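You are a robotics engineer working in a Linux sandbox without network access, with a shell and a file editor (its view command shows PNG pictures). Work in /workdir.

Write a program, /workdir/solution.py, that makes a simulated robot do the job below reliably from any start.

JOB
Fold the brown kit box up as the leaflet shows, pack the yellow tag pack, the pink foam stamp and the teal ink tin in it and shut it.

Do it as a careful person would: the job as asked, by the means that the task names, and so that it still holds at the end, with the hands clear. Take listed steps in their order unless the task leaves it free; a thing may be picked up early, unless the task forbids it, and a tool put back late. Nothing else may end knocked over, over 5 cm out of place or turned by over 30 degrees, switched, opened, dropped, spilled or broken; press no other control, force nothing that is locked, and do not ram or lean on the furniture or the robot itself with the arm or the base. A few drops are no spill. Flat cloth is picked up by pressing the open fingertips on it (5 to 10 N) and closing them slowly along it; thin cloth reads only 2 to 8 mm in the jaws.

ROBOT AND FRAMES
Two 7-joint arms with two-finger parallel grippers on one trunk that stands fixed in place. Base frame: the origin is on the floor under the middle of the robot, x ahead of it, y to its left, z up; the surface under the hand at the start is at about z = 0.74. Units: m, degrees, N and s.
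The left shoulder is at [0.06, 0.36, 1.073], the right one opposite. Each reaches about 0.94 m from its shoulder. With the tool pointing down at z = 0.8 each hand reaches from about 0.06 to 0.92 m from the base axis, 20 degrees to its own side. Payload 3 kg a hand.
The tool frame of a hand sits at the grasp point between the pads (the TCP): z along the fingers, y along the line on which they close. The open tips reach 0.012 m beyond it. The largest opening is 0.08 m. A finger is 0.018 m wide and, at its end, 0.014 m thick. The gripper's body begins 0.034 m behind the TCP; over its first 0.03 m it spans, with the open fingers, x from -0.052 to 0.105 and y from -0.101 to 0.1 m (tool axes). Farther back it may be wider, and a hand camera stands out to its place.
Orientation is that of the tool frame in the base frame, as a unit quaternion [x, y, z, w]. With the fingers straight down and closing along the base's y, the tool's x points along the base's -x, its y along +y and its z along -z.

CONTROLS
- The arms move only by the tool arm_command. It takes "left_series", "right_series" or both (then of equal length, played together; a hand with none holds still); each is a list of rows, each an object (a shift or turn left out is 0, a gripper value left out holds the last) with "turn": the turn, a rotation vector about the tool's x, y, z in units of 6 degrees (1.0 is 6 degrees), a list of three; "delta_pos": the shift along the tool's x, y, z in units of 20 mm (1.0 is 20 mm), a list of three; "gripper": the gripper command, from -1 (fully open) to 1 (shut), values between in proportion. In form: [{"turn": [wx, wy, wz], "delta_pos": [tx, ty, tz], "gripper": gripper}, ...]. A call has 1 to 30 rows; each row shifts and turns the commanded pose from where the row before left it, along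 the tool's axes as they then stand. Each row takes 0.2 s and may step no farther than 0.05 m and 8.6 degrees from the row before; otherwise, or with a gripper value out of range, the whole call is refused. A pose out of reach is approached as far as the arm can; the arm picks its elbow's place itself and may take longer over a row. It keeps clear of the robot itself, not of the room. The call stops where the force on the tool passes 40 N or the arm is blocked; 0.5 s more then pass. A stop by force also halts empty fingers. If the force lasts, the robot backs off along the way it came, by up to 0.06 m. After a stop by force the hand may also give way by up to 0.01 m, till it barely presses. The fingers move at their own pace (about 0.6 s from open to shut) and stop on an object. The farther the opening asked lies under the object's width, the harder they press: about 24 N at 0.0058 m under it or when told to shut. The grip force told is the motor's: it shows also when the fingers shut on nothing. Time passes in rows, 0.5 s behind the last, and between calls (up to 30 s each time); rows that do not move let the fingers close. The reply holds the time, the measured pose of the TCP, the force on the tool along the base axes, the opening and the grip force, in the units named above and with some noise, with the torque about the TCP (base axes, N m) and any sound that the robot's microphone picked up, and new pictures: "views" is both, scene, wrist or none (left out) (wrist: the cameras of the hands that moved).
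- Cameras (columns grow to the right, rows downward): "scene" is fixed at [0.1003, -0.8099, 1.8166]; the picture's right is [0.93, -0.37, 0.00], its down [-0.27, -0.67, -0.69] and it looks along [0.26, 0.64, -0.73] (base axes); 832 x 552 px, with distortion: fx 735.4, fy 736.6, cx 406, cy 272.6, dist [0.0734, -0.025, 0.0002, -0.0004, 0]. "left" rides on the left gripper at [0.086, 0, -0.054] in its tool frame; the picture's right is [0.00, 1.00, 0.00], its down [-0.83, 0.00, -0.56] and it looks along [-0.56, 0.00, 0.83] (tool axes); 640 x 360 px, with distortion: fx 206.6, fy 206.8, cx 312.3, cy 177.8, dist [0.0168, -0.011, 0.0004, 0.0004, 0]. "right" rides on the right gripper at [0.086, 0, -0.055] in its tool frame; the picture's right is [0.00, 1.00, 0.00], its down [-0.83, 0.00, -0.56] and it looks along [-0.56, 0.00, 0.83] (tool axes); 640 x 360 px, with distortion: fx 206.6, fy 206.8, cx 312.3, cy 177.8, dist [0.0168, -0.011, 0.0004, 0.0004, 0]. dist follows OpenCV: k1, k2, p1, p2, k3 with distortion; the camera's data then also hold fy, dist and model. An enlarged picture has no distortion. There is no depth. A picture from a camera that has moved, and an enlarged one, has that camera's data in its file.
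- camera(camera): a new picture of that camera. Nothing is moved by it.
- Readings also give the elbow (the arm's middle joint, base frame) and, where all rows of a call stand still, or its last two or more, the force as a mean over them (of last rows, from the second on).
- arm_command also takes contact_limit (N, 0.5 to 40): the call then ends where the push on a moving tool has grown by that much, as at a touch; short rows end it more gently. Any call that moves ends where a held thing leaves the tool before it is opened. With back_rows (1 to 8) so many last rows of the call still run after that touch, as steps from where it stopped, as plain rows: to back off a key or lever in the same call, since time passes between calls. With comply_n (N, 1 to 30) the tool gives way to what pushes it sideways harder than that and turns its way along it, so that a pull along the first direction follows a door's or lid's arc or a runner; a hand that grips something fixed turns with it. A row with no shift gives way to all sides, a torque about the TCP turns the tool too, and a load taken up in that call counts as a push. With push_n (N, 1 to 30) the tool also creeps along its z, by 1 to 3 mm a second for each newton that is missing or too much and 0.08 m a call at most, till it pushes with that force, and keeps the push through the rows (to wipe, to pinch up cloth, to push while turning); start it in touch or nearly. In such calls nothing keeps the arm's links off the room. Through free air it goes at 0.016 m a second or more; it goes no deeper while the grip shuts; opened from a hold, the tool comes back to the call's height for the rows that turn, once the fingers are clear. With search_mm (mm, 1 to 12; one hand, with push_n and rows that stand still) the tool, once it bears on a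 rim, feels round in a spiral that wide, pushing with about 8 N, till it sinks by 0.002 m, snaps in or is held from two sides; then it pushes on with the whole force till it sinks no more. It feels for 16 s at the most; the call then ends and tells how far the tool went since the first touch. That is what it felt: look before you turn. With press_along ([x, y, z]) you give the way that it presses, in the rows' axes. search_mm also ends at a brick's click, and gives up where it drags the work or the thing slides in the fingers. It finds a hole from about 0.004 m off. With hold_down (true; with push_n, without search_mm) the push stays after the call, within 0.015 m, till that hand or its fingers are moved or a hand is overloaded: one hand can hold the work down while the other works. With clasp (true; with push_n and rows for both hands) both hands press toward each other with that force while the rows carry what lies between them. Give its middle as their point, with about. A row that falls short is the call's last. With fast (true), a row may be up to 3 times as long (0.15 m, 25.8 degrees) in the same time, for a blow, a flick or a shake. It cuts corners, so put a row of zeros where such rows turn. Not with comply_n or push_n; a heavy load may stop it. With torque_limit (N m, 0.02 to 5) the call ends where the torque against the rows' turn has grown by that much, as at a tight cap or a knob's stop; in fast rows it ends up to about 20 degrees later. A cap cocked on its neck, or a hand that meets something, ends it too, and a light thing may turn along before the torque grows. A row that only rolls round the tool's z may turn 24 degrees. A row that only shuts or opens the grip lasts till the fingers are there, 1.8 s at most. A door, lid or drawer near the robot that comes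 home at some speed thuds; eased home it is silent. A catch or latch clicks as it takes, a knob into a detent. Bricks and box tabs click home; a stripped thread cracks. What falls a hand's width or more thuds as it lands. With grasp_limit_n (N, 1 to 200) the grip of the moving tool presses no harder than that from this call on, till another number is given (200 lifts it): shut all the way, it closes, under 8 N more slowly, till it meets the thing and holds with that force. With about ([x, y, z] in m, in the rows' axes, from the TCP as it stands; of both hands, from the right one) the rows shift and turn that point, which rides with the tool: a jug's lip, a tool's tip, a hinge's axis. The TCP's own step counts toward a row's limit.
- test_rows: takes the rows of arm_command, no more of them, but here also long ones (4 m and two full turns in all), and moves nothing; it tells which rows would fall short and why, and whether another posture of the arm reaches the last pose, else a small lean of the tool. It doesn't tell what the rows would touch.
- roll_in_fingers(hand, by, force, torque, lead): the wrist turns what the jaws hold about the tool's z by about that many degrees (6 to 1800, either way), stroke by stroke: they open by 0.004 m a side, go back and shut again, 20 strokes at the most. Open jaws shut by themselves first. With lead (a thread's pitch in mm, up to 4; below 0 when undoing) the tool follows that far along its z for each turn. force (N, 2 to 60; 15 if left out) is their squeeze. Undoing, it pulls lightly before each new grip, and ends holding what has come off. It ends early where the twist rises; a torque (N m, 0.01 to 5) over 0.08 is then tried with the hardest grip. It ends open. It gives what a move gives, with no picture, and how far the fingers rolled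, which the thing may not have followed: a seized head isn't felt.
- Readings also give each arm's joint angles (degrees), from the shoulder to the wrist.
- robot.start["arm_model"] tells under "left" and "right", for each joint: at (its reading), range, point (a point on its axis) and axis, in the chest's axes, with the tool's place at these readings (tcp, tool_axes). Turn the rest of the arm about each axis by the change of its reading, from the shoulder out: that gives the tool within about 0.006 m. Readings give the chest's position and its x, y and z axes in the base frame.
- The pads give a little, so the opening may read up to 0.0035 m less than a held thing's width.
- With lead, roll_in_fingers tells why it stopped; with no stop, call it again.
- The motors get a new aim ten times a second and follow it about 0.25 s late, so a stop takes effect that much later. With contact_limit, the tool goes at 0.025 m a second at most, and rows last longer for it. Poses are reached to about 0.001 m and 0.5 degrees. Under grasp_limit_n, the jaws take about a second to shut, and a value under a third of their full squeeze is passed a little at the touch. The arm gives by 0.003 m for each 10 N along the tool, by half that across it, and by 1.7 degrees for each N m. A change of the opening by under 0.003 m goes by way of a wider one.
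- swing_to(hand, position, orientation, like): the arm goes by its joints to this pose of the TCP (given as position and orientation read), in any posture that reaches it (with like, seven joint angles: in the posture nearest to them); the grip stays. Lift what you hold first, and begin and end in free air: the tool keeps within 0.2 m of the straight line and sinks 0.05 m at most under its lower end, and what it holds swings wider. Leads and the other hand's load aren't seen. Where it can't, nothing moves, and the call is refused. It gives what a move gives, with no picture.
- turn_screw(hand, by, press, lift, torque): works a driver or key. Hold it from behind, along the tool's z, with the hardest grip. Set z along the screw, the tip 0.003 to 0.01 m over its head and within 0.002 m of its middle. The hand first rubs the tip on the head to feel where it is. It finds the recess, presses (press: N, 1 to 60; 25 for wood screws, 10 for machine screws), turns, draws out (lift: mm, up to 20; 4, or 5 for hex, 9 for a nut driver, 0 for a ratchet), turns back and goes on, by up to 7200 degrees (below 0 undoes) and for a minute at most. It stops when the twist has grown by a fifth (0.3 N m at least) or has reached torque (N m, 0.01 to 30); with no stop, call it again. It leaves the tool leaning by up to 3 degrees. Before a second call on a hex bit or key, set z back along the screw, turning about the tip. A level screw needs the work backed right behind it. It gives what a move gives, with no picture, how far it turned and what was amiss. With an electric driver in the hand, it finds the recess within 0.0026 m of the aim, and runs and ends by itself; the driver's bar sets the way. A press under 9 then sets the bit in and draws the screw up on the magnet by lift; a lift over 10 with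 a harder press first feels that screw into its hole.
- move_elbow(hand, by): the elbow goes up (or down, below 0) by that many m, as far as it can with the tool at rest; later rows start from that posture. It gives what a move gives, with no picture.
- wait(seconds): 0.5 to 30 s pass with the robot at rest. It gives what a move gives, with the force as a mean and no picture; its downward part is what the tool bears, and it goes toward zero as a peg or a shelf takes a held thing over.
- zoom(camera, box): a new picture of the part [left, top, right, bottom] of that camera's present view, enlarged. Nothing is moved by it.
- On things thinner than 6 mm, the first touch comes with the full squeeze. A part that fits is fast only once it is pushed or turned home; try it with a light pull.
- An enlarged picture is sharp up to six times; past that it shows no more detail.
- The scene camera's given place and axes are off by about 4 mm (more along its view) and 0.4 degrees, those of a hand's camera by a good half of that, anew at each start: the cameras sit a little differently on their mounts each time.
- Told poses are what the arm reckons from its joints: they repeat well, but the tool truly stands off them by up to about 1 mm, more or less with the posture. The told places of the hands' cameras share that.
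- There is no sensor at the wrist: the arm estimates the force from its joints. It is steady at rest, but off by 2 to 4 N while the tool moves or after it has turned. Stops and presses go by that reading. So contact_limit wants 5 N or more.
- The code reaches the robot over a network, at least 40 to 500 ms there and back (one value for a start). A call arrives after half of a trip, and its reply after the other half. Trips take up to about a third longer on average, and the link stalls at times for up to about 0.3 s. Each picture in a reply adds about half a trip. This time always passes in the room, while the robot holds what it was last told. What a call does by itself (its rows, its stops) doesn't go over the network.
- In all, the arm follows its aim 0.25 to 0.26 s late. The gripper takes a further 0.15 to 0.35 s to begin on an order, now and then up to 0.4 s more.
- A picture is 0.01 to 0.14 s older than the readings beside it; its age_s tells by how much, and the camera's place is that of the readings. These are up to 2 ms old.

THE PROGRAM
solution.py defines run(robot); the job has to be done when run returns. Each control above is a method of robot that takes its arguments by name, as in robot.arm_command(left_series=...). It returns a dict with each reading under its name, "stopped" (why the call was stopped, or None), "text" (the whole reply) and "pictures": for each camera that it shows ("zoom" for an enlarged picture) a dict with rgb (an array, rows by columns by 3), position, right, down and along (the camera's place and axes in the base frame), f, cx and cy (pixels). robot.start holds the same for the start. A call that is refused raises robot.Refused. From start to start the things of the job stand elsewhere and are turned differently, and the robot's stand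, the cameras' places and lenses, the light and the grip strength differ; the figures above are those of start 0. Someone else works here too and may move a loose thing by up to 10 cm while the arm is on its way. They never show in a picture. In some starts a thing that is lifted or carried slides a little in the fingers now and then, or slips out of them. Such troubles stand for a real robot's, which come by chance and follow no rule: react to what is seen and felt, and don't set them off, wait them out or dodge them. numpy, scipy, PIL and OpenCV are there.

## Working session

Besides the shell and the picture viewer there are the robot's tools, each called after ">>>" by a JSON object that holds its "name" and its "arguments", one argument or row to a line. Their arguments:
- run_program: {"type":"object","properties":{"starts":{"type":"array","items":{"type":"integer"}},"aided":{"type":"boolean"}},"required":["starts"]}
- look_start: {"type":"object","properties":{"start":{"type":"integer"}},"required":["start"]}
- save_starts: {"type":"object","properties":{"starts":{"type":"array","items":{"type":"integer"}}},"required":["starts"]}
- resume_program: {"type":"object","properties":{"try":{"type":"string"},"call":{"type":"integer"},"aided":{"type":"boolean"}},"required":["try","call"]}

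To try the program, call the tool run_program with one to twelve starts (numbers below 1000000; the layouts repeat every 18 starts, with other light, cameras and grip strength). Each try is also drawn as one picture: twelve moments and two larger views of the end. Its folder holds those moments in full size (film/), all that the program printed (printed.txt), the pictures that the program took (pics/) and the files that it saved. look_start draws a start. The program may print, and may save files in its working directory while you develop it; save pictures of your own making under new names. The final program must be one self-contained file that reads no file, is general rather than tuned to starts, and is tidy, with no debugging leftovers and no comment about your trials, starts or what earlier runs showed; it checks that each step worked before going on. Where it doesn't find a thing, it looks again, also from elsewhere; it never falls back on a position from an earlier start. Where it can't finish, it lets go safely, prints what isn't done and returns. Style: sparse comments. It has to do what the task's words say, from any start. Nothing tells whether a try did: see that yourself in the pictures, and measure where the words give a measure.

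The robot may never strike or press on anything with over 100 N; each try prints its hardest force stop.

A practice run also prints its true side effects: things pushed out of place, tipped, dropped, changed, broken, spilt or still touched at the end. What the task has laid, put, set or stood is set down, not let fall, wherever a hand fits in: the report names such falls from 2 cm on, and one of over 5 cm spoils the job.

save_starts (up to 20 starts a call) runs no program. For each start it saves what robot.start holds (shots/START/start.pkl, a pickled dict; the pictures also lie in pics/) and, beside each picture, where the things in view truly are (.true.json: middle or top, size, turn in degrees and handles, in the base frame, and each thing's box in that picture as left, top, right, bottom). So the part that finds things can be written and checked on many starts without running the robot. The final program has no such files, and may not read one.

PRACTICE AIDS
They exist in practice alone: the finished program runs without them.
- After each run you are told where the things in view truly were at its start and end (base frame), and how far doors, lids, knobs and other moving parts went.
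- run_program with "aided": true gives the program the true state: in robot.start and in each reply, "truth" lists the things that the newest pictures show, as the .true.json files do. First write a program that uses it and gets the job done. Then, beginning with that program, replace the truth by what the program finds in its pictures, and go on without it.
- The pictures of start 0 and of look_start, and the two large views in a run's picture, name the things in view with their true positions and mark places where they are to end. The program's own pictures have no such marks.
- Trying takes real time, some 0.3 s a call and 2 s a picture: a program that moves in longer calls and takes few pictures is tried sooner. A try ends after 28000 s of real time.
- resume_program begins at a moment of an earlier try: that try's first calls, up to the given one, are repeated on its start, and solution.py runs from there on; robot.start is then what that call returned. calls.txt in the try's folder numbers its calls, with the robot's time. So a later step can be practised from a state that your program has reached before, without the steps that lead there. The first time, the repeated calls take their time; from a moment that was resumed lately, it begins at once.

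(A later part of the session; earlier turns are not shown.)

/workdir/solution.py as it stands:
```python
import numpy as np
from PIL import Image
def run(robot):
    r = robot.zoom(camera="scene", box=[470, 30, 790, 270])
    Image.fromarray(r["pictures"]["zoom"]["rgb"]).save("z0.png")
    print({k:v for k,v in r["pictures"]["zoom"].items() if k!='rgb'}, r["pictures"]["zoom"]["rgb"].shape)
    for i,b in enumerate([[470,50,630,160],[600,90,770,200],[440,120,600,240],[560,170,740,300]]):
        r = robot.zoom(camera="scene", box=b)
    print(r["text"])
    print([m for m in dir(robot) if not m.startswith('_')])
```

View /workdir/shots/1/pics/000_scene.png

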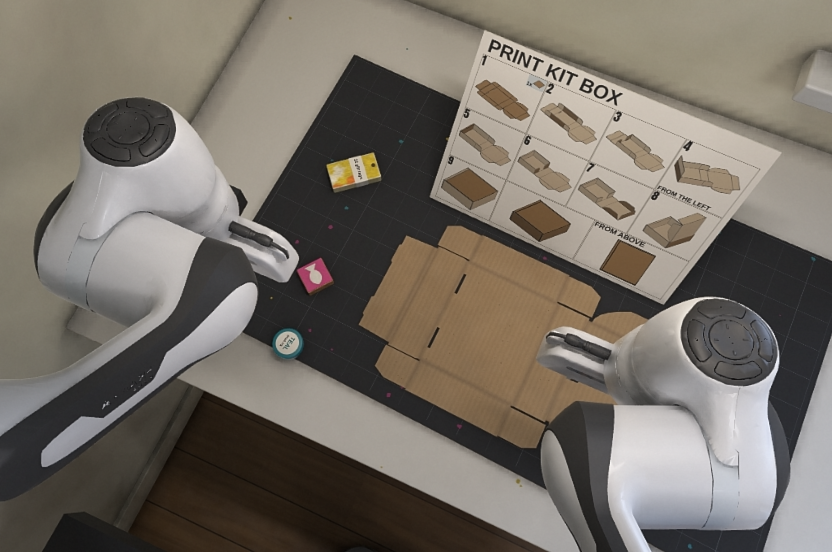

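>>> {"name": "run_program", "arguments": {
  "starts": [1],
  "aided": true
}}

```text
start 1: the program ran to its end; ended at 1 s after 5 calls; force stops 0; side effects: none; picture: runs/002_start1/film.png
truly, at the start (base frame, m): brown kit box middle [0.665, 0.022, 0.747], turned 177.0 degrees; yellow tag pack middle [0.828, 0.339, 0.755], turned -140.0 degrees; brown kit box inside top [0.665, 0.02, 0.749], turned 177.0 degrees; pink foam stamp middle [0.632, 0.316, 0.756], turned -128.0 degrees; teal ink tin middle [0.514, 0.305, 0.756], turned 170.0 degrees; brown kit box right back ear middle [0.542, -0.079, 0.747], turned to 0.0 degrees (shut 90.0, open 0.0); brown kit box right lid wing middle [0.547, -0.187, 0.747], turned to 0.0 degrees (shut 90.0, open 0.0); brown kit box back wall middle [0.66, -0.086, 0.747], turned to -0.0 degrees (shut 90.0, open 0.0); brown kit box lid middle [0.655, -0.189, 0.747], turned to 0.0 degrees (shut 90.0, open 0.0); brown kit box right side middle [0.547, 0.028, 0.747], turned to 0.0 degrees (shut 90.0, open 0.0); brown kit box lid flap middle [0.65, -0.287, 0.747], turned to 0.0 degrees (shut 90.0, open 0.0); brown kit box left lid wing middle [0.762, -0.198, 0.747], turned to 0.0 degrees (shut 90.0, open 0.0); brown kit box left back ear middle [0.778, -0.091, 0.747], turned to 0.0 degrees (shut 90.0, open 0.0); black work board middle [0.754, -0.004, 0.743], turned -93.0 degrees; brown kit box inner wall middle [0.674, 0.189, 0.747], turned to -0.0 degrees (shut 90.0, open 0.0); brown kit box left side middle [0.783, 0.016, 0.747], turned to 0.0 degrees (shut 90.0, open 0.0)
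truly, at the end (base frame, m): brown kit box middle [0.665, 0.022, 0.747], turned 177.0 degrees; yellow tag pack middle [0.828, 0.339, 0.755], turned -140.0 degrees; brown kit box inside top [0.665, 0.02, 0.749], turned 177.0 degrees; pink foam stamp middle [0.632, 0.316, 0.756], turned -128.0 degrees; teal ink tin middle [0.514, 0.305, 0.756], turned 170.0 degrees; brown kit box right back ear middle [0.542, -0.079, 0.747], turned to 0.0 degrees (shut 90.0, open 0.0); brown kit box right lid wing middle [0.547, -0.187, 0.747], turned to 0.0 degrees (shut 90.0, open 0.0); brown kit box back wall middle [0.66, -0.086, 0.747], turned to -0.0 degrees (shut 90.0, open 0.0); brown kit box lid middle [0.655, -0.189, 0.747], turned to 0.0 degrees (shut 90.0, open 0.0); brown kit box right side middle [0.547, 0.028, 0.747], turned to 0.0 degrees (shut 90.0, open 0.0); brown kit box lid flap middle [0.65, -0.287, 0.747], turned to 0.0 degrees (shut 90.0, open 0.0); brown kit box left lid wing middle [0.762, -0.198, 0.747], turned to 0.0 degrees (shut 90.0, open 0.0); brown kit box left back ear middle [0.778, -0.091, 0.747], turned to 0.0 degrees (shut 90.0, open 0.0); black work board middle [0.754, -0.004, 0.743], turned -93.0 degrees; brown kit box inner wall middle [0.674, 0.189, 0.747], turned to -0.0 degrees (shut 90.0, open 0.0); brown kit box left side middle [0.783, 0.016, 0.747], turned to 0.0 degrees (shut 90.0, open 0.0)
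truly, parts that move: brown kit box right back ear turns from 90 (shut) to 0 (open) degrees: 0 at the start, 0 to 0 on the way, 0 at the end; brown kit box right lid wing turns from 90 (shut) to 0 (open) degrees: 0 at the start, 0 to 0 on the way, 0 at the end; brown kit box back wall turns from 90 (shut) to 0 (open) degrees: -0 at the start, -0 to -0 on the way, -0 at the end; brown kit box lid turns from 90 (shut) to 0 (open) degrees: 0 at the start, 0 to 0 on the way, 0 at the end; brown kit box right side turns from 90 (shut) to 0 (open) degrees: 0 at the start, 0 to 0 on the way, 0 at the end; brown kit box lid flap turns from 90 (shut) to 0 (open) degrees: 0 at the start, 0 to 0 on the way, 0 at the end; brown kit box left lid wing turns from 90 (shut) to 0 (open) degrees: 0 at the start, 0 to 0 on the way, 0 at the end; brown kit box left back ear turns from 90 (shut) to 0 (open) degrees: 0 at the start, 0 to 0 on the way, 0 at the end
{'position': array([0.3935, 0.0482, 1.7938]), 'right': array([ 0.4033, -0.9151,  0.    ]), 'down': array([-0.8749, -0.3856, -0.2931]), 'along': array([ 0.2682,  0.1182, -0.9561]), 'f': 1529.0, 'cx': -93.9, 'cy': 556.3, 'age_s': 0.068} (550, 832, 3)
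4.26 times; it has an f, cx and cy of its own
['Refused', 'start']
```

```bash
cd /workdir; ls -R runs | head -50; cat runs/002_start1/calls.txt
```

```text
runs:
002_start1

runs/002_start1:
calls.txt
film
film.png
pics
printed.txt
solution.py
z0.png

runs/002_start1/film:
00_0s.png
01_0s.png
02_0s.png
03_0s.png
04_0s.png
05_0s.png
06_1s.png
07_1s.png
08_1s.png
09_1s.png
10_1s.png
11_1s.png

runs/002_start1/pics:
000_left.json
000_left.png
000_right.json
000_right.png
000_scene.json
000_scene.png
001_zoom.json
001_zoom.png
002_zoom.json
002_zoom.png
003_zoom.json
003_zoom.png
004_zoom.json
004_zoom.png
005_zoom.json
005_zoom.png
1 0.1 s zoom
2 0.4 s zoom
3 0.6 s zoom
4 0.8 s zoom
5 1.0 s zoom
```

View /workdir/runs/002_start1/pics/002_zoom.png

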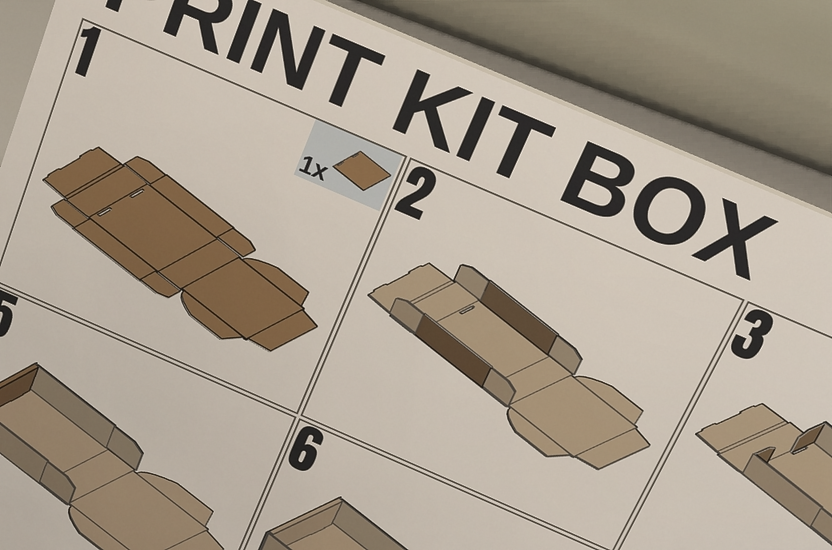

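View /workdir/runs/002_start1/pics/003_zoom.png

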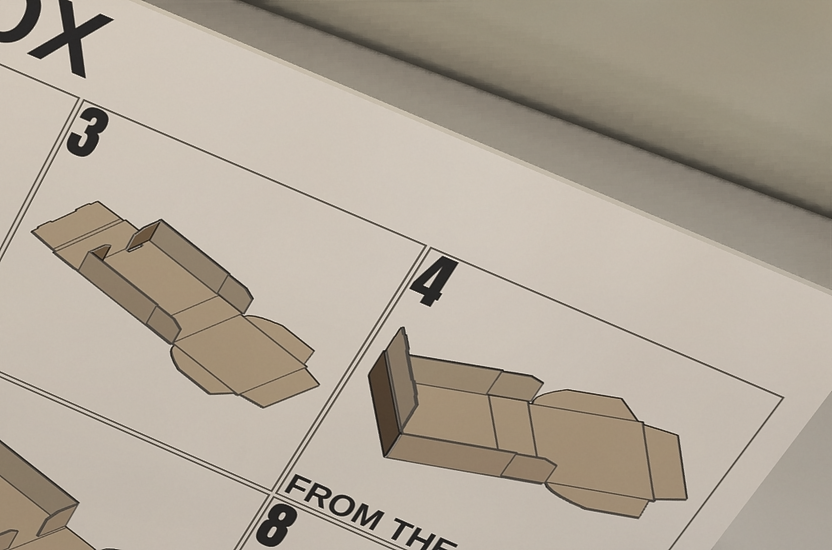

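View /workdir/runs/002_start1/pics/004_zoom.png

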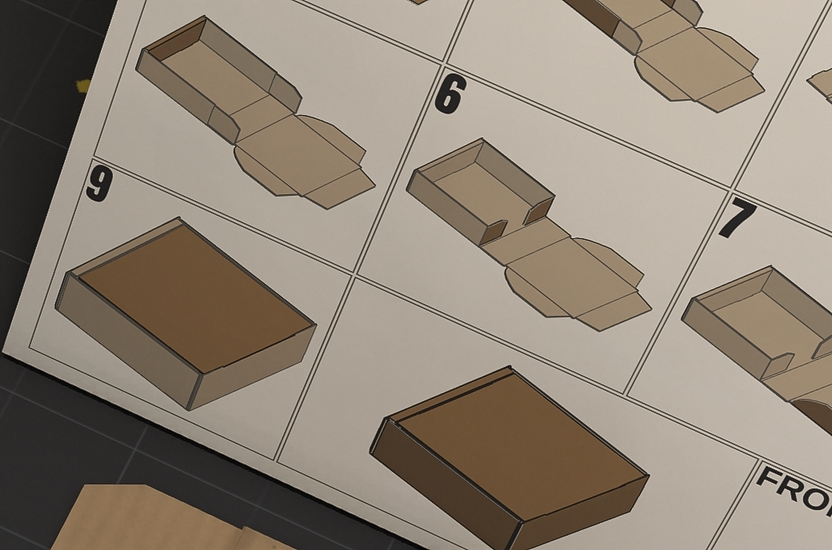

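View /workdir/runs/002_start1/pics/005_zoom.png

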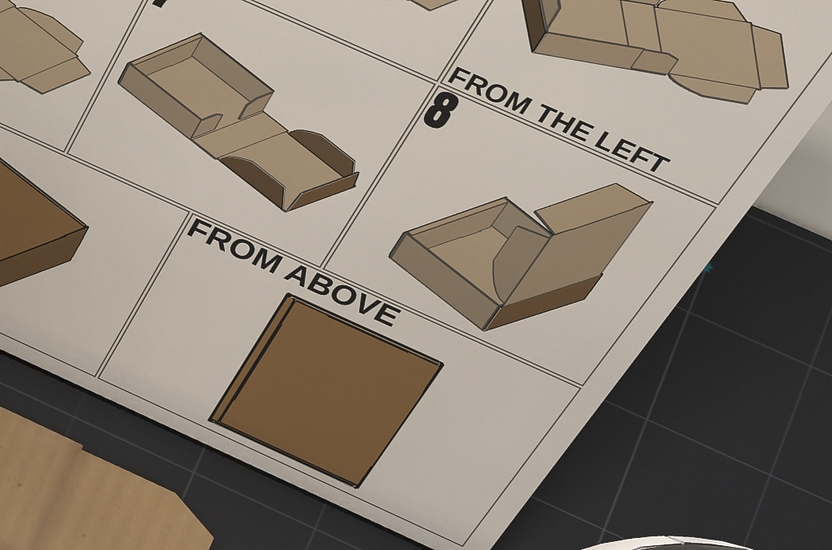

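```bash
mkdir -p /workdir/dev && cd /workdir/dev && cat > lib0.py <<'EOF'
import numpy as np, cv2, time
from scipy.spatial.transform import Rotation as Rot
np.set_printoptions(precision=4, suppress=True, linewidth=200)
def unit(v):
    v = np.asarray(v, float); return v / np.linalg.norm(v)
def rot(axis, deg):
    return Rot.from_rotvec(unit(axis) * np.radians(deg)).as_matrix()
EX, EY, EZ = np.eye(3)
DOWN = np.diag([-1.0, 1.0, -1.0])
def frame(z, x):
    z = unit(z); x = unit(np.asarray(x, float) - z * np.dot(x, z))
    return np.column_stack([x, np.cross(z, x), z])
class Rig:
    def __init__(s, robot):
        s.robot = robot; s.r = robot.start; s.cmd = {}; s.T = {}
        s.note(robot.start)
        for h in ("left", "right"): s.sync(h)
    def note(s, r):
        if "left_position" in r: s.r = r
        for t in (r.get("truth") or []):
            if isinstance(t, dict): s.T[t["name"]] = t
        return r
    def pose(s, h):
        return np.array(s.r[h + "_position"], float), Rot.from_quat(s.r[h + "_orientation"]).as_matrix()
    def sync(s, h): s.cmd[h] = s.pose(h)
    def force(s, h): return np.array(s.r[h + "_force"])
    def go(s, left=None, right=None, step=0.04, turn=8.0, hold=0, **kw):
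        """each hand: list of (p, R, width or None); same count for both"""
        ways = {h: (w if isinstance(w, list) else [w]) for h, w in (("left", left), ("right", right)) if w is not None}
        n = max(len(w) for w in ways.values())
        rows = {h: [] for h in ways}; cur = {h: s.cmd[h] for h in ways}
        for i in range(n):
            tg = {}; k = 1
            for h, w in ways.items():
                e = w[min(i, len(w) - 1)]
                p = cur[h][0] if e[0] is None else np.array(e[0], float)
                R = cur[h][1] if e[1] is None else e[1]
                g = e[2] if len(e) > 2 else None
                rv = Rot.from_matrix(cur[h][1].T @ R).as_rotvec()
                tg[h] = (p, R, g, rv)
                k = max(k, int(np.ceil(np.linalg.norm(p - cur[h][0]) / step - 1e-6)), int(np.ceil(np.degrees(np.linalg.norm(rv)) / turn - 1e-6)))
            for h, (p, R, g, rv) in tg.items():
                p0, R0 = cur[h]
                for j in range(k):
                    Rj = R0 @ Rot.from_rotvec(rv * j / k).as_matrix()
                    row = {"delta_pos": (Rj.T @ (p - p0) / k / 0.02).tolist(), "turn": (np.degrees(rv) / k / 6).tolist()}
                    if g is not None: row["gripper"] = float(np.clip(1 - g / 0.04, -1, 1))
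                    rows[h].append(row)
                cur[h] = (p, R)
        for h in rows: rows[h] += [{"delta_pos": [0, 0, 0]} for _ in range(hold)]
        m = len(next(iter(rows.values())))
        for a in range(0, m, 30):
            k2 = dict(kw)
            if a + 30 < m: k2.pop("views", None)
            r = s.note(s.robot.arm_command(**{h + "_series": rows[h][a:a + 30] for h in rows}, **k2))
            if r["stopped"]:
                print("STOPPED", r["stopped"])
                for h in rows: s.sync(h)
                return r
        for h in rows: s.cmd[h] = cur[h]
        return r
    def show(s, tag, hands=("left", "right")):
        o = tag
        for h in hands:
            p, R = s.pose(h)
            o += f" | {h[0]} p={p} e={(p - s.cmd[h][0]) * 1000} a={np.degrees(Rot.from_matrix(s.cmd[h][1].T @ R).magnitude()):.1f} F={s.force(h)} w={s.r[h + '_width']}"
        print(o)
EOF
cat > mk.sh <<'EOF'
#!/bin/bash
cd /workdir/dev; cat "$@" > ../solution.py; python3 -m py_compile ../solution.py
EOF
chmod +x mk.sh
cat > e1.py <<'EOF'
def run(robot):
    g = Rig(robot)
    print(type(robot.start["truth"]), str(robot.start["truth"])[:300])
    b = g.T["brown kit box"]; c = np.array(b["centre"]); B = rot(EZ, b["yaw"] - 180)
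    W = lambda x, y, z: np.array([c[0], c[1], 0.746]) + B @ np.array([x, y, z])
    look = B @ rot(EY, 25) @ DOWN
    r = g.go(left=(W(-0.1, 0.4, 0.3), B @ DOWN), right=(W(0.0, -0.07, 0.27), look), views="both")
    g.show("look"); print(r["text"])
    for box in ([100, 40, 340, 175], [280, 40, 520, 175], [100, 130, 340, 265], [280, 130, 520, 265]):
        robot.zoom(camera="right", box=box)
    # look at the left gripper with the right camera
    r = g.go(left=(W(-0.05, 0.18, 0.15), B @ DOWN, 0.0), right=(W(-0.05, -0.1, 0.12), B @ frame([0, 0.83, -0.56], [0, -0.56, -0.83])), views="both")
    g.show("grip"); print(r["text"])
    robot.zoom(camera="right", box=[170, 50, 470, 300])
    r = g.go(left=(W(-0.05, 0.18, 0.15), B @ rot(EZ, 90) @ DOWN, 0.0), views="both")
    g.show("grip2")
    robot.zoom(camera="right", box=[170, 50, 470, 300])
    robot.camera(camera="right")
EOF
./mk.sh lib0.py e1.py; pip list 2>/dev/null
```

```text
(no output)
```

>>> {"name": "run_program", "arguments": {
  "starts": [3],
  "aided": true
}}

```text
start 3: the program ran to its end; ended at 9 s after 10 calls; force stops 0; side effects: none; picture: runs/003_start3/film.png
truly, at the start (base frame, m): brown kit box middle [0.609, -0.034, 0.747], turned -177.0 degrees; yellow tag pack middle [0.66, 0.283, 0.755], turned 99.0 degrees; brown kit box inside top [0.609, -0.035, 0.749], turned -177.0 degrees; pink foam stamp middle [0.553, 0.217, 0.756], turned -99.0 degrees; teal ink tin middle [0.542, 0.294, 0.756], turned -83.0 degrees; brown kit box right side middle [0.491, -0.039, 0.747], turned to 0.0 degrees (shut 90.0, open 0.0); brown kit box right front ear middle [0.486, 0.068, 0.747], turned to -0.0 degrees (shut 90.0, open 0.0); brown kit box right back ear middle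 [0.496, -0.147, 0.747], turned to 0.0 degrees (shut 90.0, open 0.0); brown kit box inner wall middle [0.601, 0.134, 0.747], turned to -0.0 degrees (shut 90.0, open 0.0); brown kit box wall top middle [0.602, 0.104, 0.747], turned to -0.0 degrees (shut 90.0, open 0.0); brown kit box front wall middle [0.604, 0.074, 0.747], turned to -0.0 degrees (shut 90.0, open 0.0); brown kit box back wall middle [0.614, -0.142, 0.747], turned to -0.0 degrees (shut 90.0, open 0.0); brown kit box right lid wing middle [0.512, -0.253, 0.747], turned to 0.0 degrees (shut 90.0, open 0.0); brown kit box left front ear middle [0.722, 0.079, 0.747], turned to -0.0 degrees (shut 90.0, open 0.0); brown kit box lid middle [0.619, -0.245, 0.747], turned to 0.0 degrees (shut 90.0, open 0.0); black work board middle [0.7, -0.051, 0.743], turned -87.0 degrees
truly, at the end (base frame, m): brown kit box middle [0.609, -0.034, 0.747], turned -177.0 degrees; yellow tag pack middle [0.66, 0.283, 0.755], turned 99.0 degrees; brown kit box inside top [0.609, -0.035, 0.749], turned -177.0 degrees; pink foam stamp middle [0.553, 0.217, 0.756], turned -99.0 degrees; teal ink tin middle [0.542, 0.294, 0.756], turned -83.0 degrees; brown kit box back wall middle [0.614, -0.142, 0.747], turned to -0.0 degrees (shut 90.0, open 0.0); brown kit box right back ear middle [0.496, -0.147, 0.747], turned to 0.0 degrees (shut 90.0, open 0.0); brown kit box inner wall middle [0.601, 0.134, 0.747], turned to -0.0 degrees (shut 90.0, open 0.0); brown kit box wall top middle [0.602, 0.104, 0.747], turned to -0.0 degrees (shut 90.0, open 0.0); brown kit box lid middle [0.619, -0.245, 0.747], turned to 0.0 degrees (shut 90.0, open 0.0); brown kit box right side middle [0.491, -0.039, 0.747], turned to 0.0 degrees (shut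 90.0, open 0.0); brown kit box front wall middle [0.604, 0.074, 0.747], turned to -0.0 degrees (shut 90.0, open 0.0); brown kit box right lid wing middle [0.512, -0.253, 0.747], turned to 0.0 degrees (shut 90.0, open 0.0); brown kit box right front ear middle [0.486, 0.068, 0.747], turned to -0.0 degrees (shut 90.0, open 0.0); black work board middle [0.7, -0.051, 0.743], turned -87.0 degrees; brown kit box left back ear middle [0.732, -0.135, 0.747], turned to 0.0 degrees (shut 90.0, open 0.0)
truly, parts that move: brown kit box right side turns from 90 (shut) to 0 (open) degrees: 0 at the start, 0 to 0 on the way, 0 at the end; brown kit box right front ear turns from 90 (shut) to 0 (open) degrees: -0 at the start, -0 to -0 on the way, -0 at the end; brown kit box right back ear turns from 90 (shut) to 0 (open) degrees: 0 at the start, 0 to 0 on the way, 0 at the end; brown kit box inner wall turns from 90 (shut) to 0 (open) degrees: -0 at the start, -0 to -0 on the way, -0 at the end; brown kit box wall top turns from 90 (shut) to 0 (open) degrees: -0 at the start, -0 to -0 on the way, -0 at the end; brown kit box front wall turns from 90 (shut) to 0 (open) degrees: -0 at the start, -0 to -0 on the way, -0 at the end; brown kit box back wall turns from 90 (shut) to 0 (open) degrees: -0 at the start, -0 to -0 on the way, -0 at the end; brown kit box right lid wing turns from 90 (shut) to 0 (open) degrees: 0 at the start, 0 to 0 on the way, 0 at the end
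163, 0.003], 'yaw': -177.0, 'tilt': 0, 'foot_top_z': [0.746, 0.749]}, {'name': 'yellow tag pack', 'centre': [0.66, 0.283, 0.755], 'size': [0.048, 0.085, 0.018], 'yaw': 99.0, 'tilt': 0, 'foot_top_z': [0.746, 0.764]}, {'nam
look | l p=[0.4874 0.3607 1.0468] e=[-0.8027  0.4818  0.8   ] a=0.4 F=[ 0.2  0.7 -0.5] w=0.0801 | r p=[ 0.6123 -0.1039  1.0163] e=[-0.3635  0.0041  0.3   ] a=0.1 F=[ 0.  -1.3  1. ] w=0.0801
time: 1.8
left_position: [0.4874, 0.3607, 1.0468]
left_orientation: [-0.024, 1.0, 0.001, 0.003]
left_force: [0.2, 0.7, -0.5]
left_wrist_torque: [-0.01, 0.09, 0.07]
left_width: 0.0801
left_finger_force: 0.1
left_joint angles: [-0.4, -19.2, 0.3, 143.1, 0.0, 55.9, 2.7]
left_elbow: [0.0339, 0.3591, 1.3989]
right_position: [0.6123, -0.1039, 1.0163]
right_orientation: [-0.026, 0.976, -0.006, -0.216]
right_force: [0.0, -1.3, 1.0]
right_wrist_torque: [0.2, 0.05, 0.22]
right_width: 0.0801
right_finger_force: 0.0
right_joint angles: [24.4, 28.7, -2.9, 83.9, 9.1, 91.2, 16.9]
right_elbow: [0.2661, -0.2711, 1.311]
left joints allow a turn about the tool's z of: [260.0, -120.0]
right joints allow a turn about the tool's z of: [110.0, -260.0]
chest position: [-0.0005, 0.0002, 1.0731]
chest axes: [[1.0, 0.0, 0.0003], [0.0, 1.0, -0.0002], [-0.0003, 0.0002, 1.0]]
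grip | l p=[0.5489 0.1421 0.8961] e=[-0.7481 -1.0365  0.1   ] a=0.3 F=[ 0.5  0.4 -0.4] w=0.0 | r p=[ 0.5636 -0.1361  0.8665] e=[-0.7021  0.3798  0.5   ] a=0.3 F=[-0.6  3.2  3.7] w=0.0801
time: 6.0
left_position: [0.5489, 0.1421, 0.8961]
left_orientation: [-0.024, 1.0, 0.002, 0.0]
left_force: [0.5, 0.4, -0.4]
left_wrist_torque: [0.03, 0.0, 0.09]
left_width: 0.0
left_finger_force: 25.4
left_joint angles: [11.4, 13.5, 12.5, 130.1, -5.1, 36.9, 30.5]
left_elbow: [0.2049, 0.312, 1.362]
right_position: [0.5636, -0.1361, 0.8665]
right_orientation: [0.639, -0.608, -0.342, -0.324]
right_force: [-0.6, 3.2, 3.7]
right_wrist_torque: [-0.46, 0.05, 0.57]
right_width: 0.0801
right_finger_force: 0.1
right_joint angles: [-5.6, 24.4, 17.5, 126.6, 72.7, 51.6, -142.0]
right_elbow: [0.2641, -0.355, 1.3281]
left joints allow a turn about the tool's z of: [270.0, -90.0]
right joints allow a turn about the tool's z of: [260.0, -70.0]
chest position: [-0.0003, -0.0, 1.0731]
chest axes: [[1.0, -0.0001, 0.0001], [0.0001, 1.0, -0.0001], [-0.0001, 0.0001, 1.0]]
grip2 | l p=[0.549  0.143  0.8963] e=[-0.6481 -0.1365  0.3   ] a=0.0 F=[1.5 0.3 0.9] w=0.0 | r p=[ 0.5645 -0.1367  0.8663] e=[ 0.1979 -0.2202  0.3   ] a=0.2 F=[0.6 2.1 1.9] w=0.0801
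```

```bash
cd /workdir; ls runs/003_start3/pics; cat runs/003_start3/calls.txt
cat > dev/sheet.py <<'EOF'
import sys
from PIL import Image, ImageDraw
def sheet(files, cols, out='/tmp/s.png', w=None):
    ims=[Image.open(f).convert('RGB') for f in files]
    w=w or min(1664//cols, max(i.width for i in ims))
    ims=[i.resize((w,int(i.height*w/i.width)),Image.LANCZOS) for i in ims]
    h=max(i.height for i in ims)
    S=Image.new('RGB',(w*cols,h*((len(ims)+cols-1)//cols)))
    for k,(i,f) in enumerate(zip(ims,files)):
        ImageDraw.Draw(i).text((4,4),f.split('/')[-1],fill=(255,255,0))
        S.paste(i,(w*(k%cols),h*(k//cols)))
    S.save(out)
if __name__=='__main__':
    sheet(sys.argv[2:],int(sys.argv[1]))
EOF
cd runs/003_start3/pics; python3 /workdir/dev/sheet.py 2 001_right.png 001_scene.png 00[2-5]_zoom.png
```

```text
000_left.json
000_left.png
000_right.json
000_right.png
000_scene.json
000_scene.png
001_left.json
001_left.png
001_right.json
001_right.png
001_scene.json
001_scene.png
002_zoom.json
002_zoom.png
003_zoom.json
003_zoom.png
004_zoom.json
004_zoom.png
005_zoom.json
005_zoom.png
006_left.json
006_left.png
006_right.json
006_right.png
006_scene.json
006_scene.png
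007_zoom.json
007_zoom.png
008_left.json
008_left.png
008_scene.json
008_scene.png
009_zoom.json
009_zoom.png
010_right.json
010_right.png
1 1.8 s arm_command
2 1.9 s zoom
3 2.0 s zoom
4 2.0 s zoom
5 2.1 s zoom
6 6.0 s arm_command
7 6.1 s zoom
8 9.1 s arm_command
9 9.2 s zoom
10 9.3 s camera
```

View /tmp/s.png

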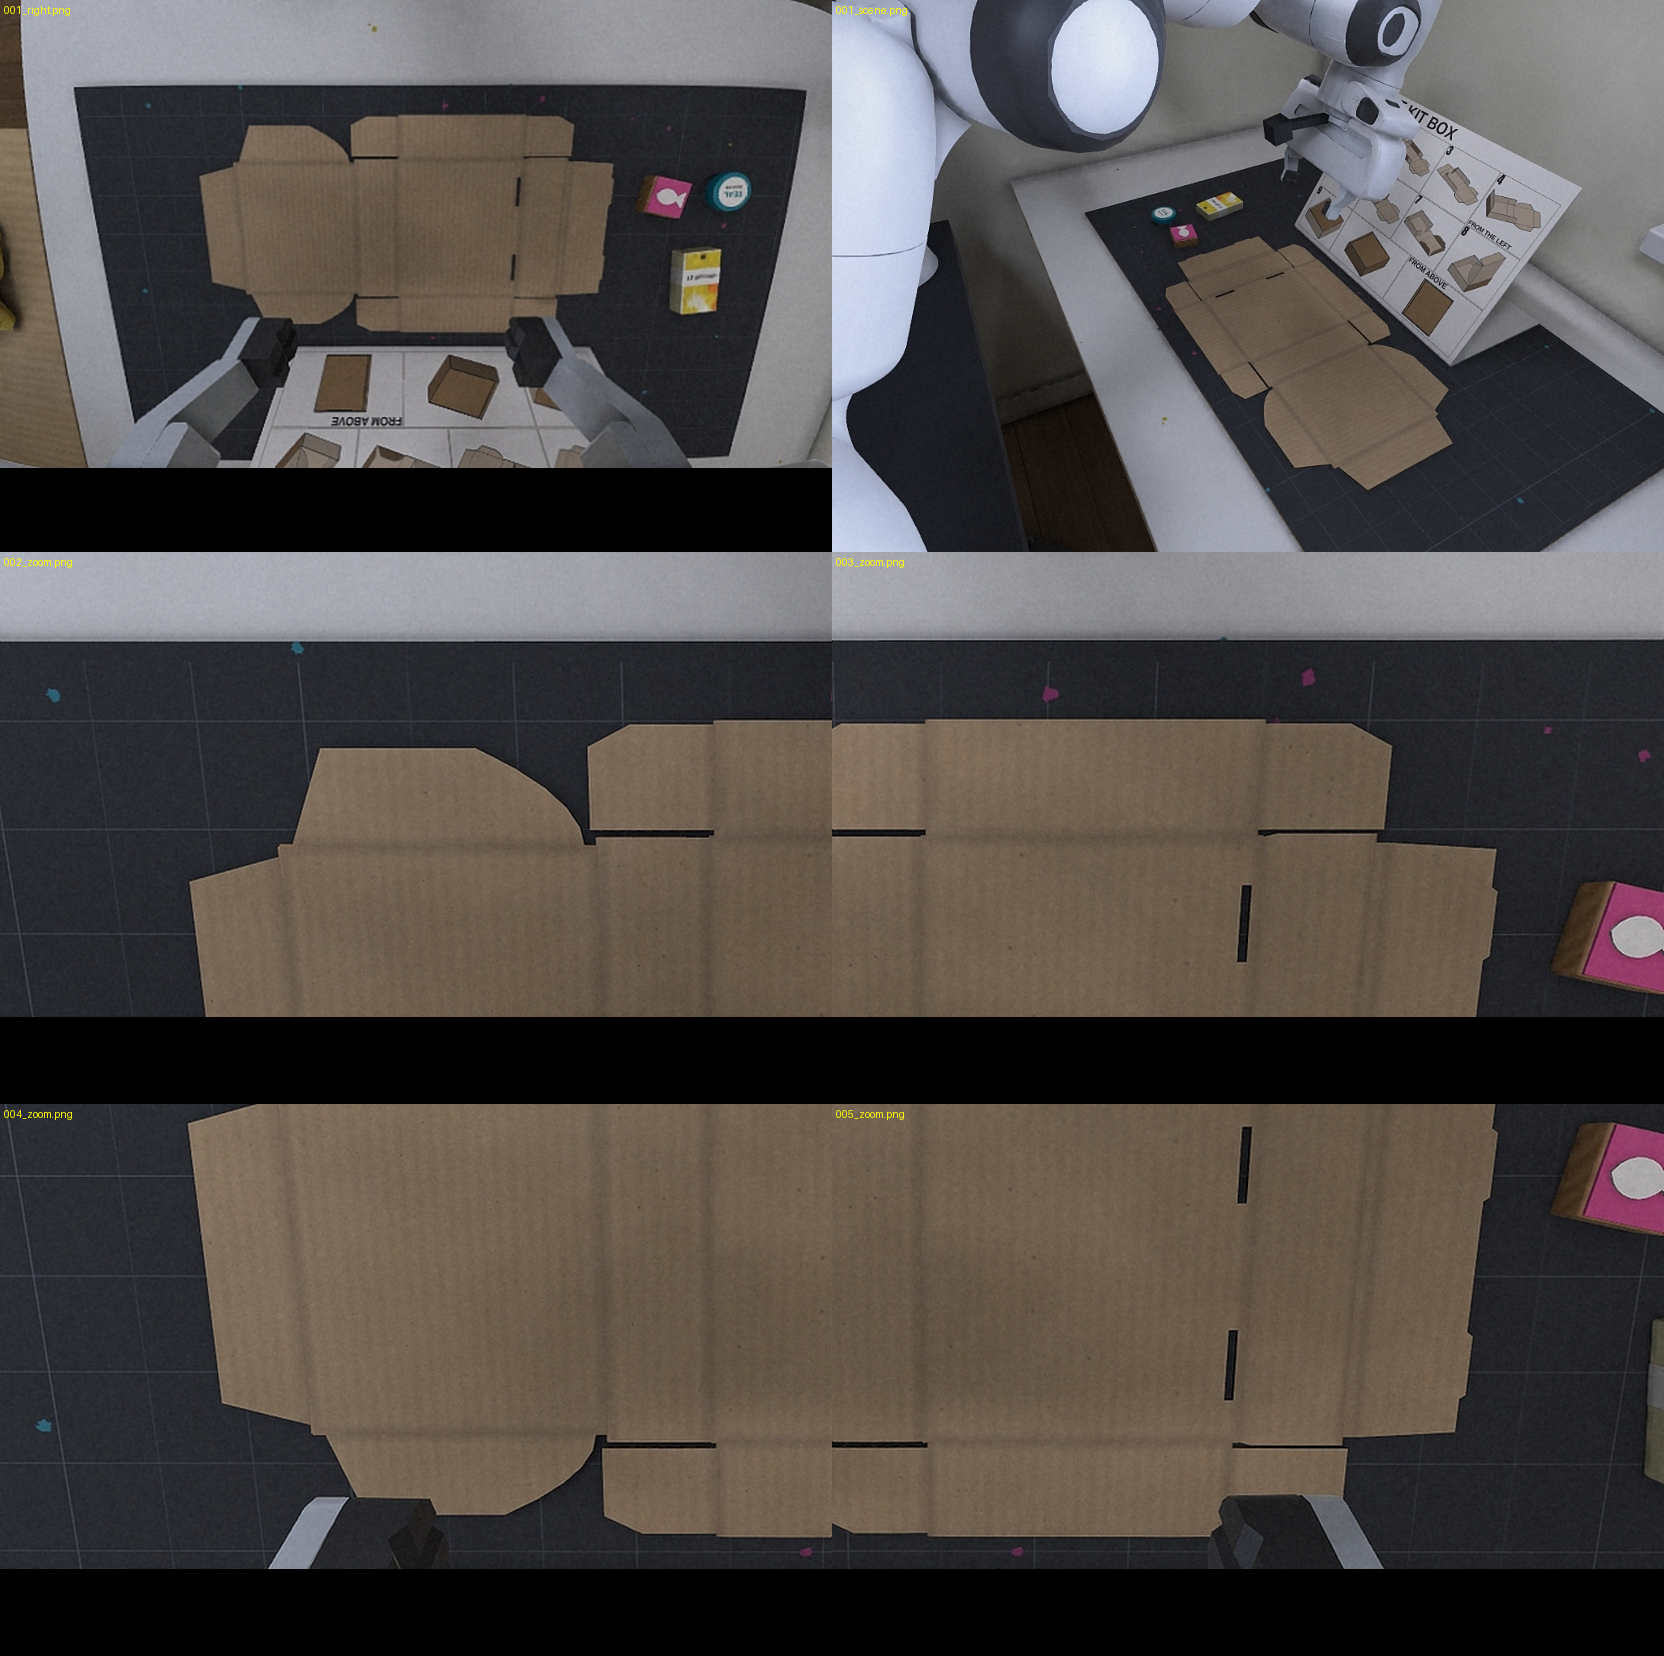

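```bash
cd /workdir/runs/003_start3/pics; python3 /workdir/dev/sheet.py 2 007_zoom.png 009_zoom.png 006_scene.png 008_scene.png; cat 007_zoom.json; echo; cat 009_zoom.json
```

```text
{"position": [0.5694, -0.2293, 0.8256], "right": [-0.9988, -0.0487, 0.0011], "down": [0.0014, -0.0063, 1.0], "along": [-0.0486, 0.9988, 0.0063], "f": 297.8, "cx": 309.1, "cy": 183.3, "age_s": 0.033}
{"position": [0.5693, -0.2297, 0.8256], "right": [-0.9988, -0.0484, 0.0015], "down": [0.0018, -0.0063, 1.0], "along": [-0.0484, 0.9988, 0.0063], "f": 297.8, "cx": 309.1, "cy": 183.3, "age_s": 0.035}
```

View /tmp/s.png

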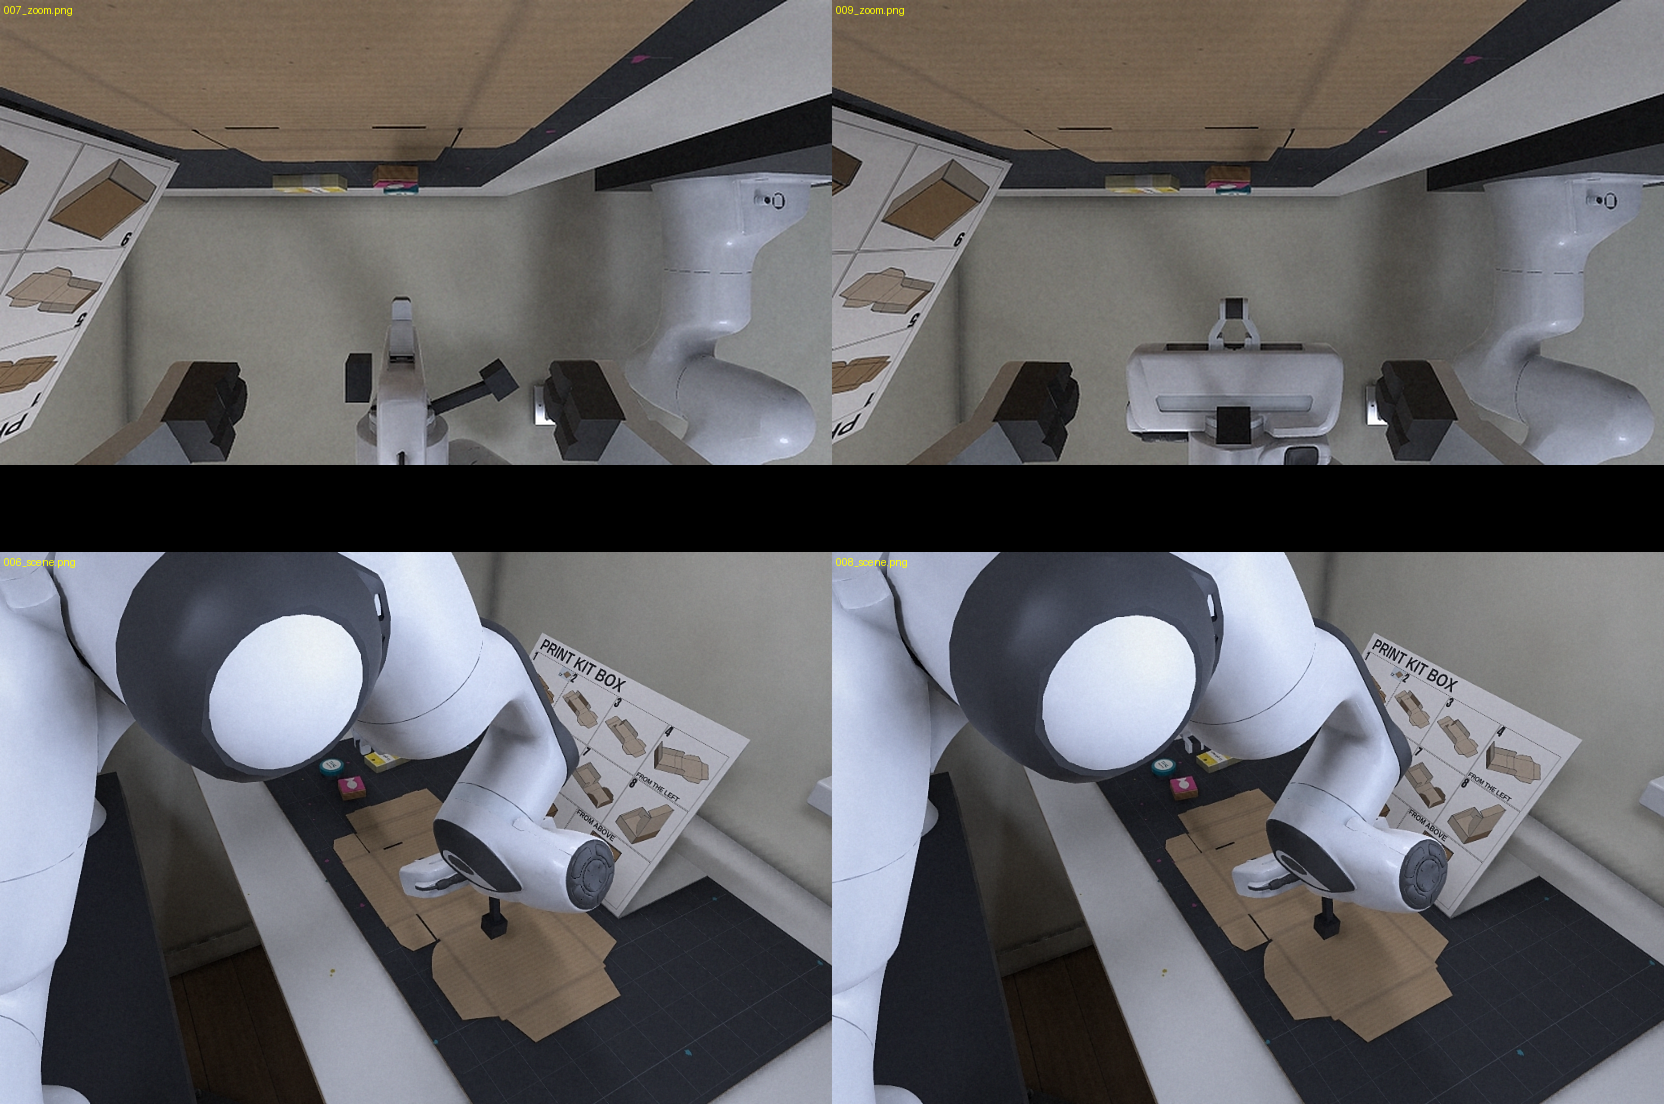

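```bash
cd /workdir/dev && cat > rect.py <<'EOF'
import json, numpy as np, cv2
from PIL import Image
def load(p):
    d=json.load(open(p+'.json')); d['rgb']=np.array(Image.open(p+'.png').convert('RGB')); return d
def project(c,P):
    q=np.asarray(P,float)-np.array(c['position'])
    z=q@np.array(c['along']); x=q@np.array(c['right'])/z; y=q@np.array(c['down'])/z
    if c.get('dist') is not None:
        k1,k2,p1,p2,k3=c['dist']; r2=x*x+y*y; s=1+k1*r2+k2*r2*r2+k3*r2**3
        x,y=x*s+2*p1*x*y+p2*(r2+2*x*x), y*s+p1*(r2+2*y*y)+2*p2*x*y
    return np.stack([c['f']*x+c['cx'], c.get('fy',c['f'])*y+c['cy']],-1)
if __name__=='__main__':
    a=np.radians(3); c=np.array([0.609,-0.034])
    res=0.00035
    Ys=np.arange(-0.345,0.21,res); Xs=np.arange(-0.16,0.16,res)
    Y,X=np.meshgrid(Ys,Xs)
    P=np.stack([c[0]+np.cos(a)*X-np.sin(a)*Y,c[1]+np.sin(a)*X+np.cos(a)*Y,0*X+0.749],-1)
    out=np.zeros(X.shape+(3,),np.uint8)
    for k in (5,4,3,2):
        cam=load(f'/workdir/runs/003_start3/pics/00{k}_zoom'); uv=project(cam,P).astype(np.float32)
        im=cv2.remap(cam['rgb'],uv[...,0],uv[...,1],cv2.INTER_LINEAR)
        ok=(uv[...,0]>1)&(uv[...,0]<cam['rgb'].shape[1]-2)&(uv[...,1]>1)&(uv[...,1]<cam['rgb'].shape[0]-2)
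        out[ok]=im[ok]
    m=(out[...,0].astype(int)-out[...,2]>12)&(out[...,0]>70)
    cs,_=cv2.findContours(m.astype(np.uint8),cv2.RETR_CCOMP,cv2.CHAIN_APPROX_NONE)
    for cc in cs:
        if cv2.contourArea(cc)>300:
            ap=cv2.approxPolyDP(cc,1.6,True)[:,0]
            print([(round(Xs[j]*1000,1),round(Ys[i]*1000,1)) for i,j in ap].__repr__().replace('np.float64',''))
    Image.fromarray(out).save('/tmp/s.png')
EOF
python3 rect.py
cat > e2.py <<'EOF'
def run(robot):
    g = Rig(robot)
    b = g.T["brown kit box"]; c = np.array(b["centre"]); B = rot(EZ, b["yaw"] - 180)
    W = lambda x, y, z: np.array([c[0], c[1], 0.746]) + B @ np.array([x, y, z])
    r = g.go(left=(W(-0.05, 0.25, 0.2), B @ DOWN, 0.0), right=(W(-0.05, -0.1, 0.2), B @ frame([0, 0.83, -0.56], [0, -0.56, -0.83])))
    r = g.go(left=(W(-0.05, 0.1, 0.09), B @ DOWN, 0.0), right=(W(-0.05, -0.1, 0.12), None))
    g.show("a")
    robot.zoom(camera="right", box=[255, 130, 365, 230])
    robot.zoom(camera="right", box=[170, 130, 470, 330])
    r = g.go(left=(W(-0.05, 0.1, 0.09), B @ rot(EZ, 90) @ DOWN, 0.0))
    g.show("b")
    robot.zoom(camera="right", box=[255, 130, 365, 230])
    robot.zoom(camera="right", box=[170, 130, 470, 330])
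    r = g.go(left=(None, None, 0.03), hold=4)
    robot.zoom(camera="right", box=[255, 130, 365, 230])
    r = g.go(left=(W(-0.05, 0.05, 0.025), None, 0.0))
    for z in (0.017, 0.016, 0.015, 0.014, 0.013, 0.012, 0.011, 0.010):
        g.go(left=(W(-0.05, 0.05, z), None), hold=2); g.show(f"z {z}", ["left"])
    for i in range(3):
        g.go(left=(None, None), hold=2); g.show("still", ["left"])
    g.go(right=(g.cmd["right"][0] + [0, -0.01, 0], None)); g.show("other moved")
    g.note(robot.wait(seconds=2)); g.show("wait")
    for x in (-0.048, -0.046, -0.044, -0.04, -0.03):
        g.go(left=(W(x, 0.05, 0.010), None), hold=2); g.show(f"x {x}", ["left"])
    r = g.go(left=(W(-0.03, 0.05, 0.05), None), views="scene"); g.show("up")
    print(g.T["brown kit box"])
EOF
./mk.sh lib0.py e2.py
```

```text
[((-68.0), (-335.9)), ((72.7), (-335.5)), ((76.9), (-322.2)), ((84.6), (-291.4)), ((90.2), (-290.4)), ((90.2), (-284.4)), ((91.3), (-283.4)), ((125.2), (-270.1)), ((125.9), (-232.3)), ((135.0), (-228.4)), ((135.0), (-193.1)), ((126.6), (-175.9)), ((117.2), (-161.2)), ((107.7), (-151.1)), ((99.3), (-145.5)), ((90.9), (-143.7)), ((90.2), (-143.0)), ((90.2), (-138.1)), ((94.4), (-136.7)), ((94.1), (-83.9)), ((95.5), (-80.7)), ((97.9), (-81.1)), ((98.3), (-140.2)), ((135.4), (-140.2)), ((136.8), (-138.8)), ((145.9), (-120.3)), ((145.5), (-81.8)), ((147.3), (-80.7)), ((148.0), (-54.1)), ((147.6), (68.7)), ((144.8), (69.4)), ((140.6), (74.7)), ((133.3), (72.2)), ((127.3), (74.0)), ((124.2), (77.5)), ((123.5), (112.5)), ((124.2), (113.5)), ((123.8), (127.5)), ((124.9), (137.3)), ((99.3), (137.7)), ((98.3), (137.0)), ((97.9), (77.8)), ((94.8), (77.8)), ((94.8), (82.0)), ((96.2), (86.2)), ((96.2), (134.2)), ((92.7), (134.2)), ((91.6), (135.2)), ((89.5), (188.8)), ((88.5), (192.3)), ((71.3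), (192.3)), ((69.2), (195.1)), ((39.1), (195.4)), ((35.6), (192.3)), ((-30.2), (192.3)), ((-32.6), (195.4)), ((-62.7), (195.4)), ((-65.5), (192.3)), ((-82.7), (192.6)), ((-83.4), (191.6)), ((-85.5), (159.7)), ((-86.2), (134.9)), ((-90.4), (134.5)), ((-90.7), (91.5)), ((-90.4), (85.5)), ((-89.0), (81.3)), ((-90.4), (77.5)), ((-92.8), (78.2)), ((-92.5), (137.0)), ((-93.2), (137.7)), ((-130.3), (137.7)), ((-140.4), (117.7)), ((-140.4), (78.2)), ((-142.2), (77.1)), ((-142.5), (-80.4)), ((-140.4), (-82.1)), ((-140.8), (-120.3)), ((-130.6), (-140.2)), ((-93.2), (-140.2)), ((-93.2), (-81.8)), ((-92.5), (-80.7)), ((-90.7), (-80.7)), ((-89.0), (-84.2)), ((-89.3), (-137.4)), ((-85.5), (-138.5)), ((-85.5), (-143.0)), ((-86.5), (-144.1)), ((-93.9), (-145.5)), ((-102.6), (-151.1)), ((-112.4), (-161.6)), ((-120.8), (-174.5)), ((-130.3), (-193.4)), ((-130.3), (-265.9)), ((-128.9), (-267.3)), ((-87.9), (-283.0)), ((-86.2), (-284.4)), ((-86.2), (-290.0)), ((-84.8), (-291.4)), ((-81.3), (-291.1)), ((-79.9), (-292.1)), ((-70.4), (-329.9))]
[((34.6), (72.2)), ((34.6), (76.1)), ((35.3), (76.8)), ((71.3), (76.8)), ((72.0), (76.1)), ((72.0), (72.2)), ((71.3), (71.5)), ((35.3), (71.5))]
[((-66.6), (72.2)), ((-66.2), (76.8)), ((-29.1), (76.4)), ((-29.5), (71.5)), ((-65.9), (71.5))]
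```

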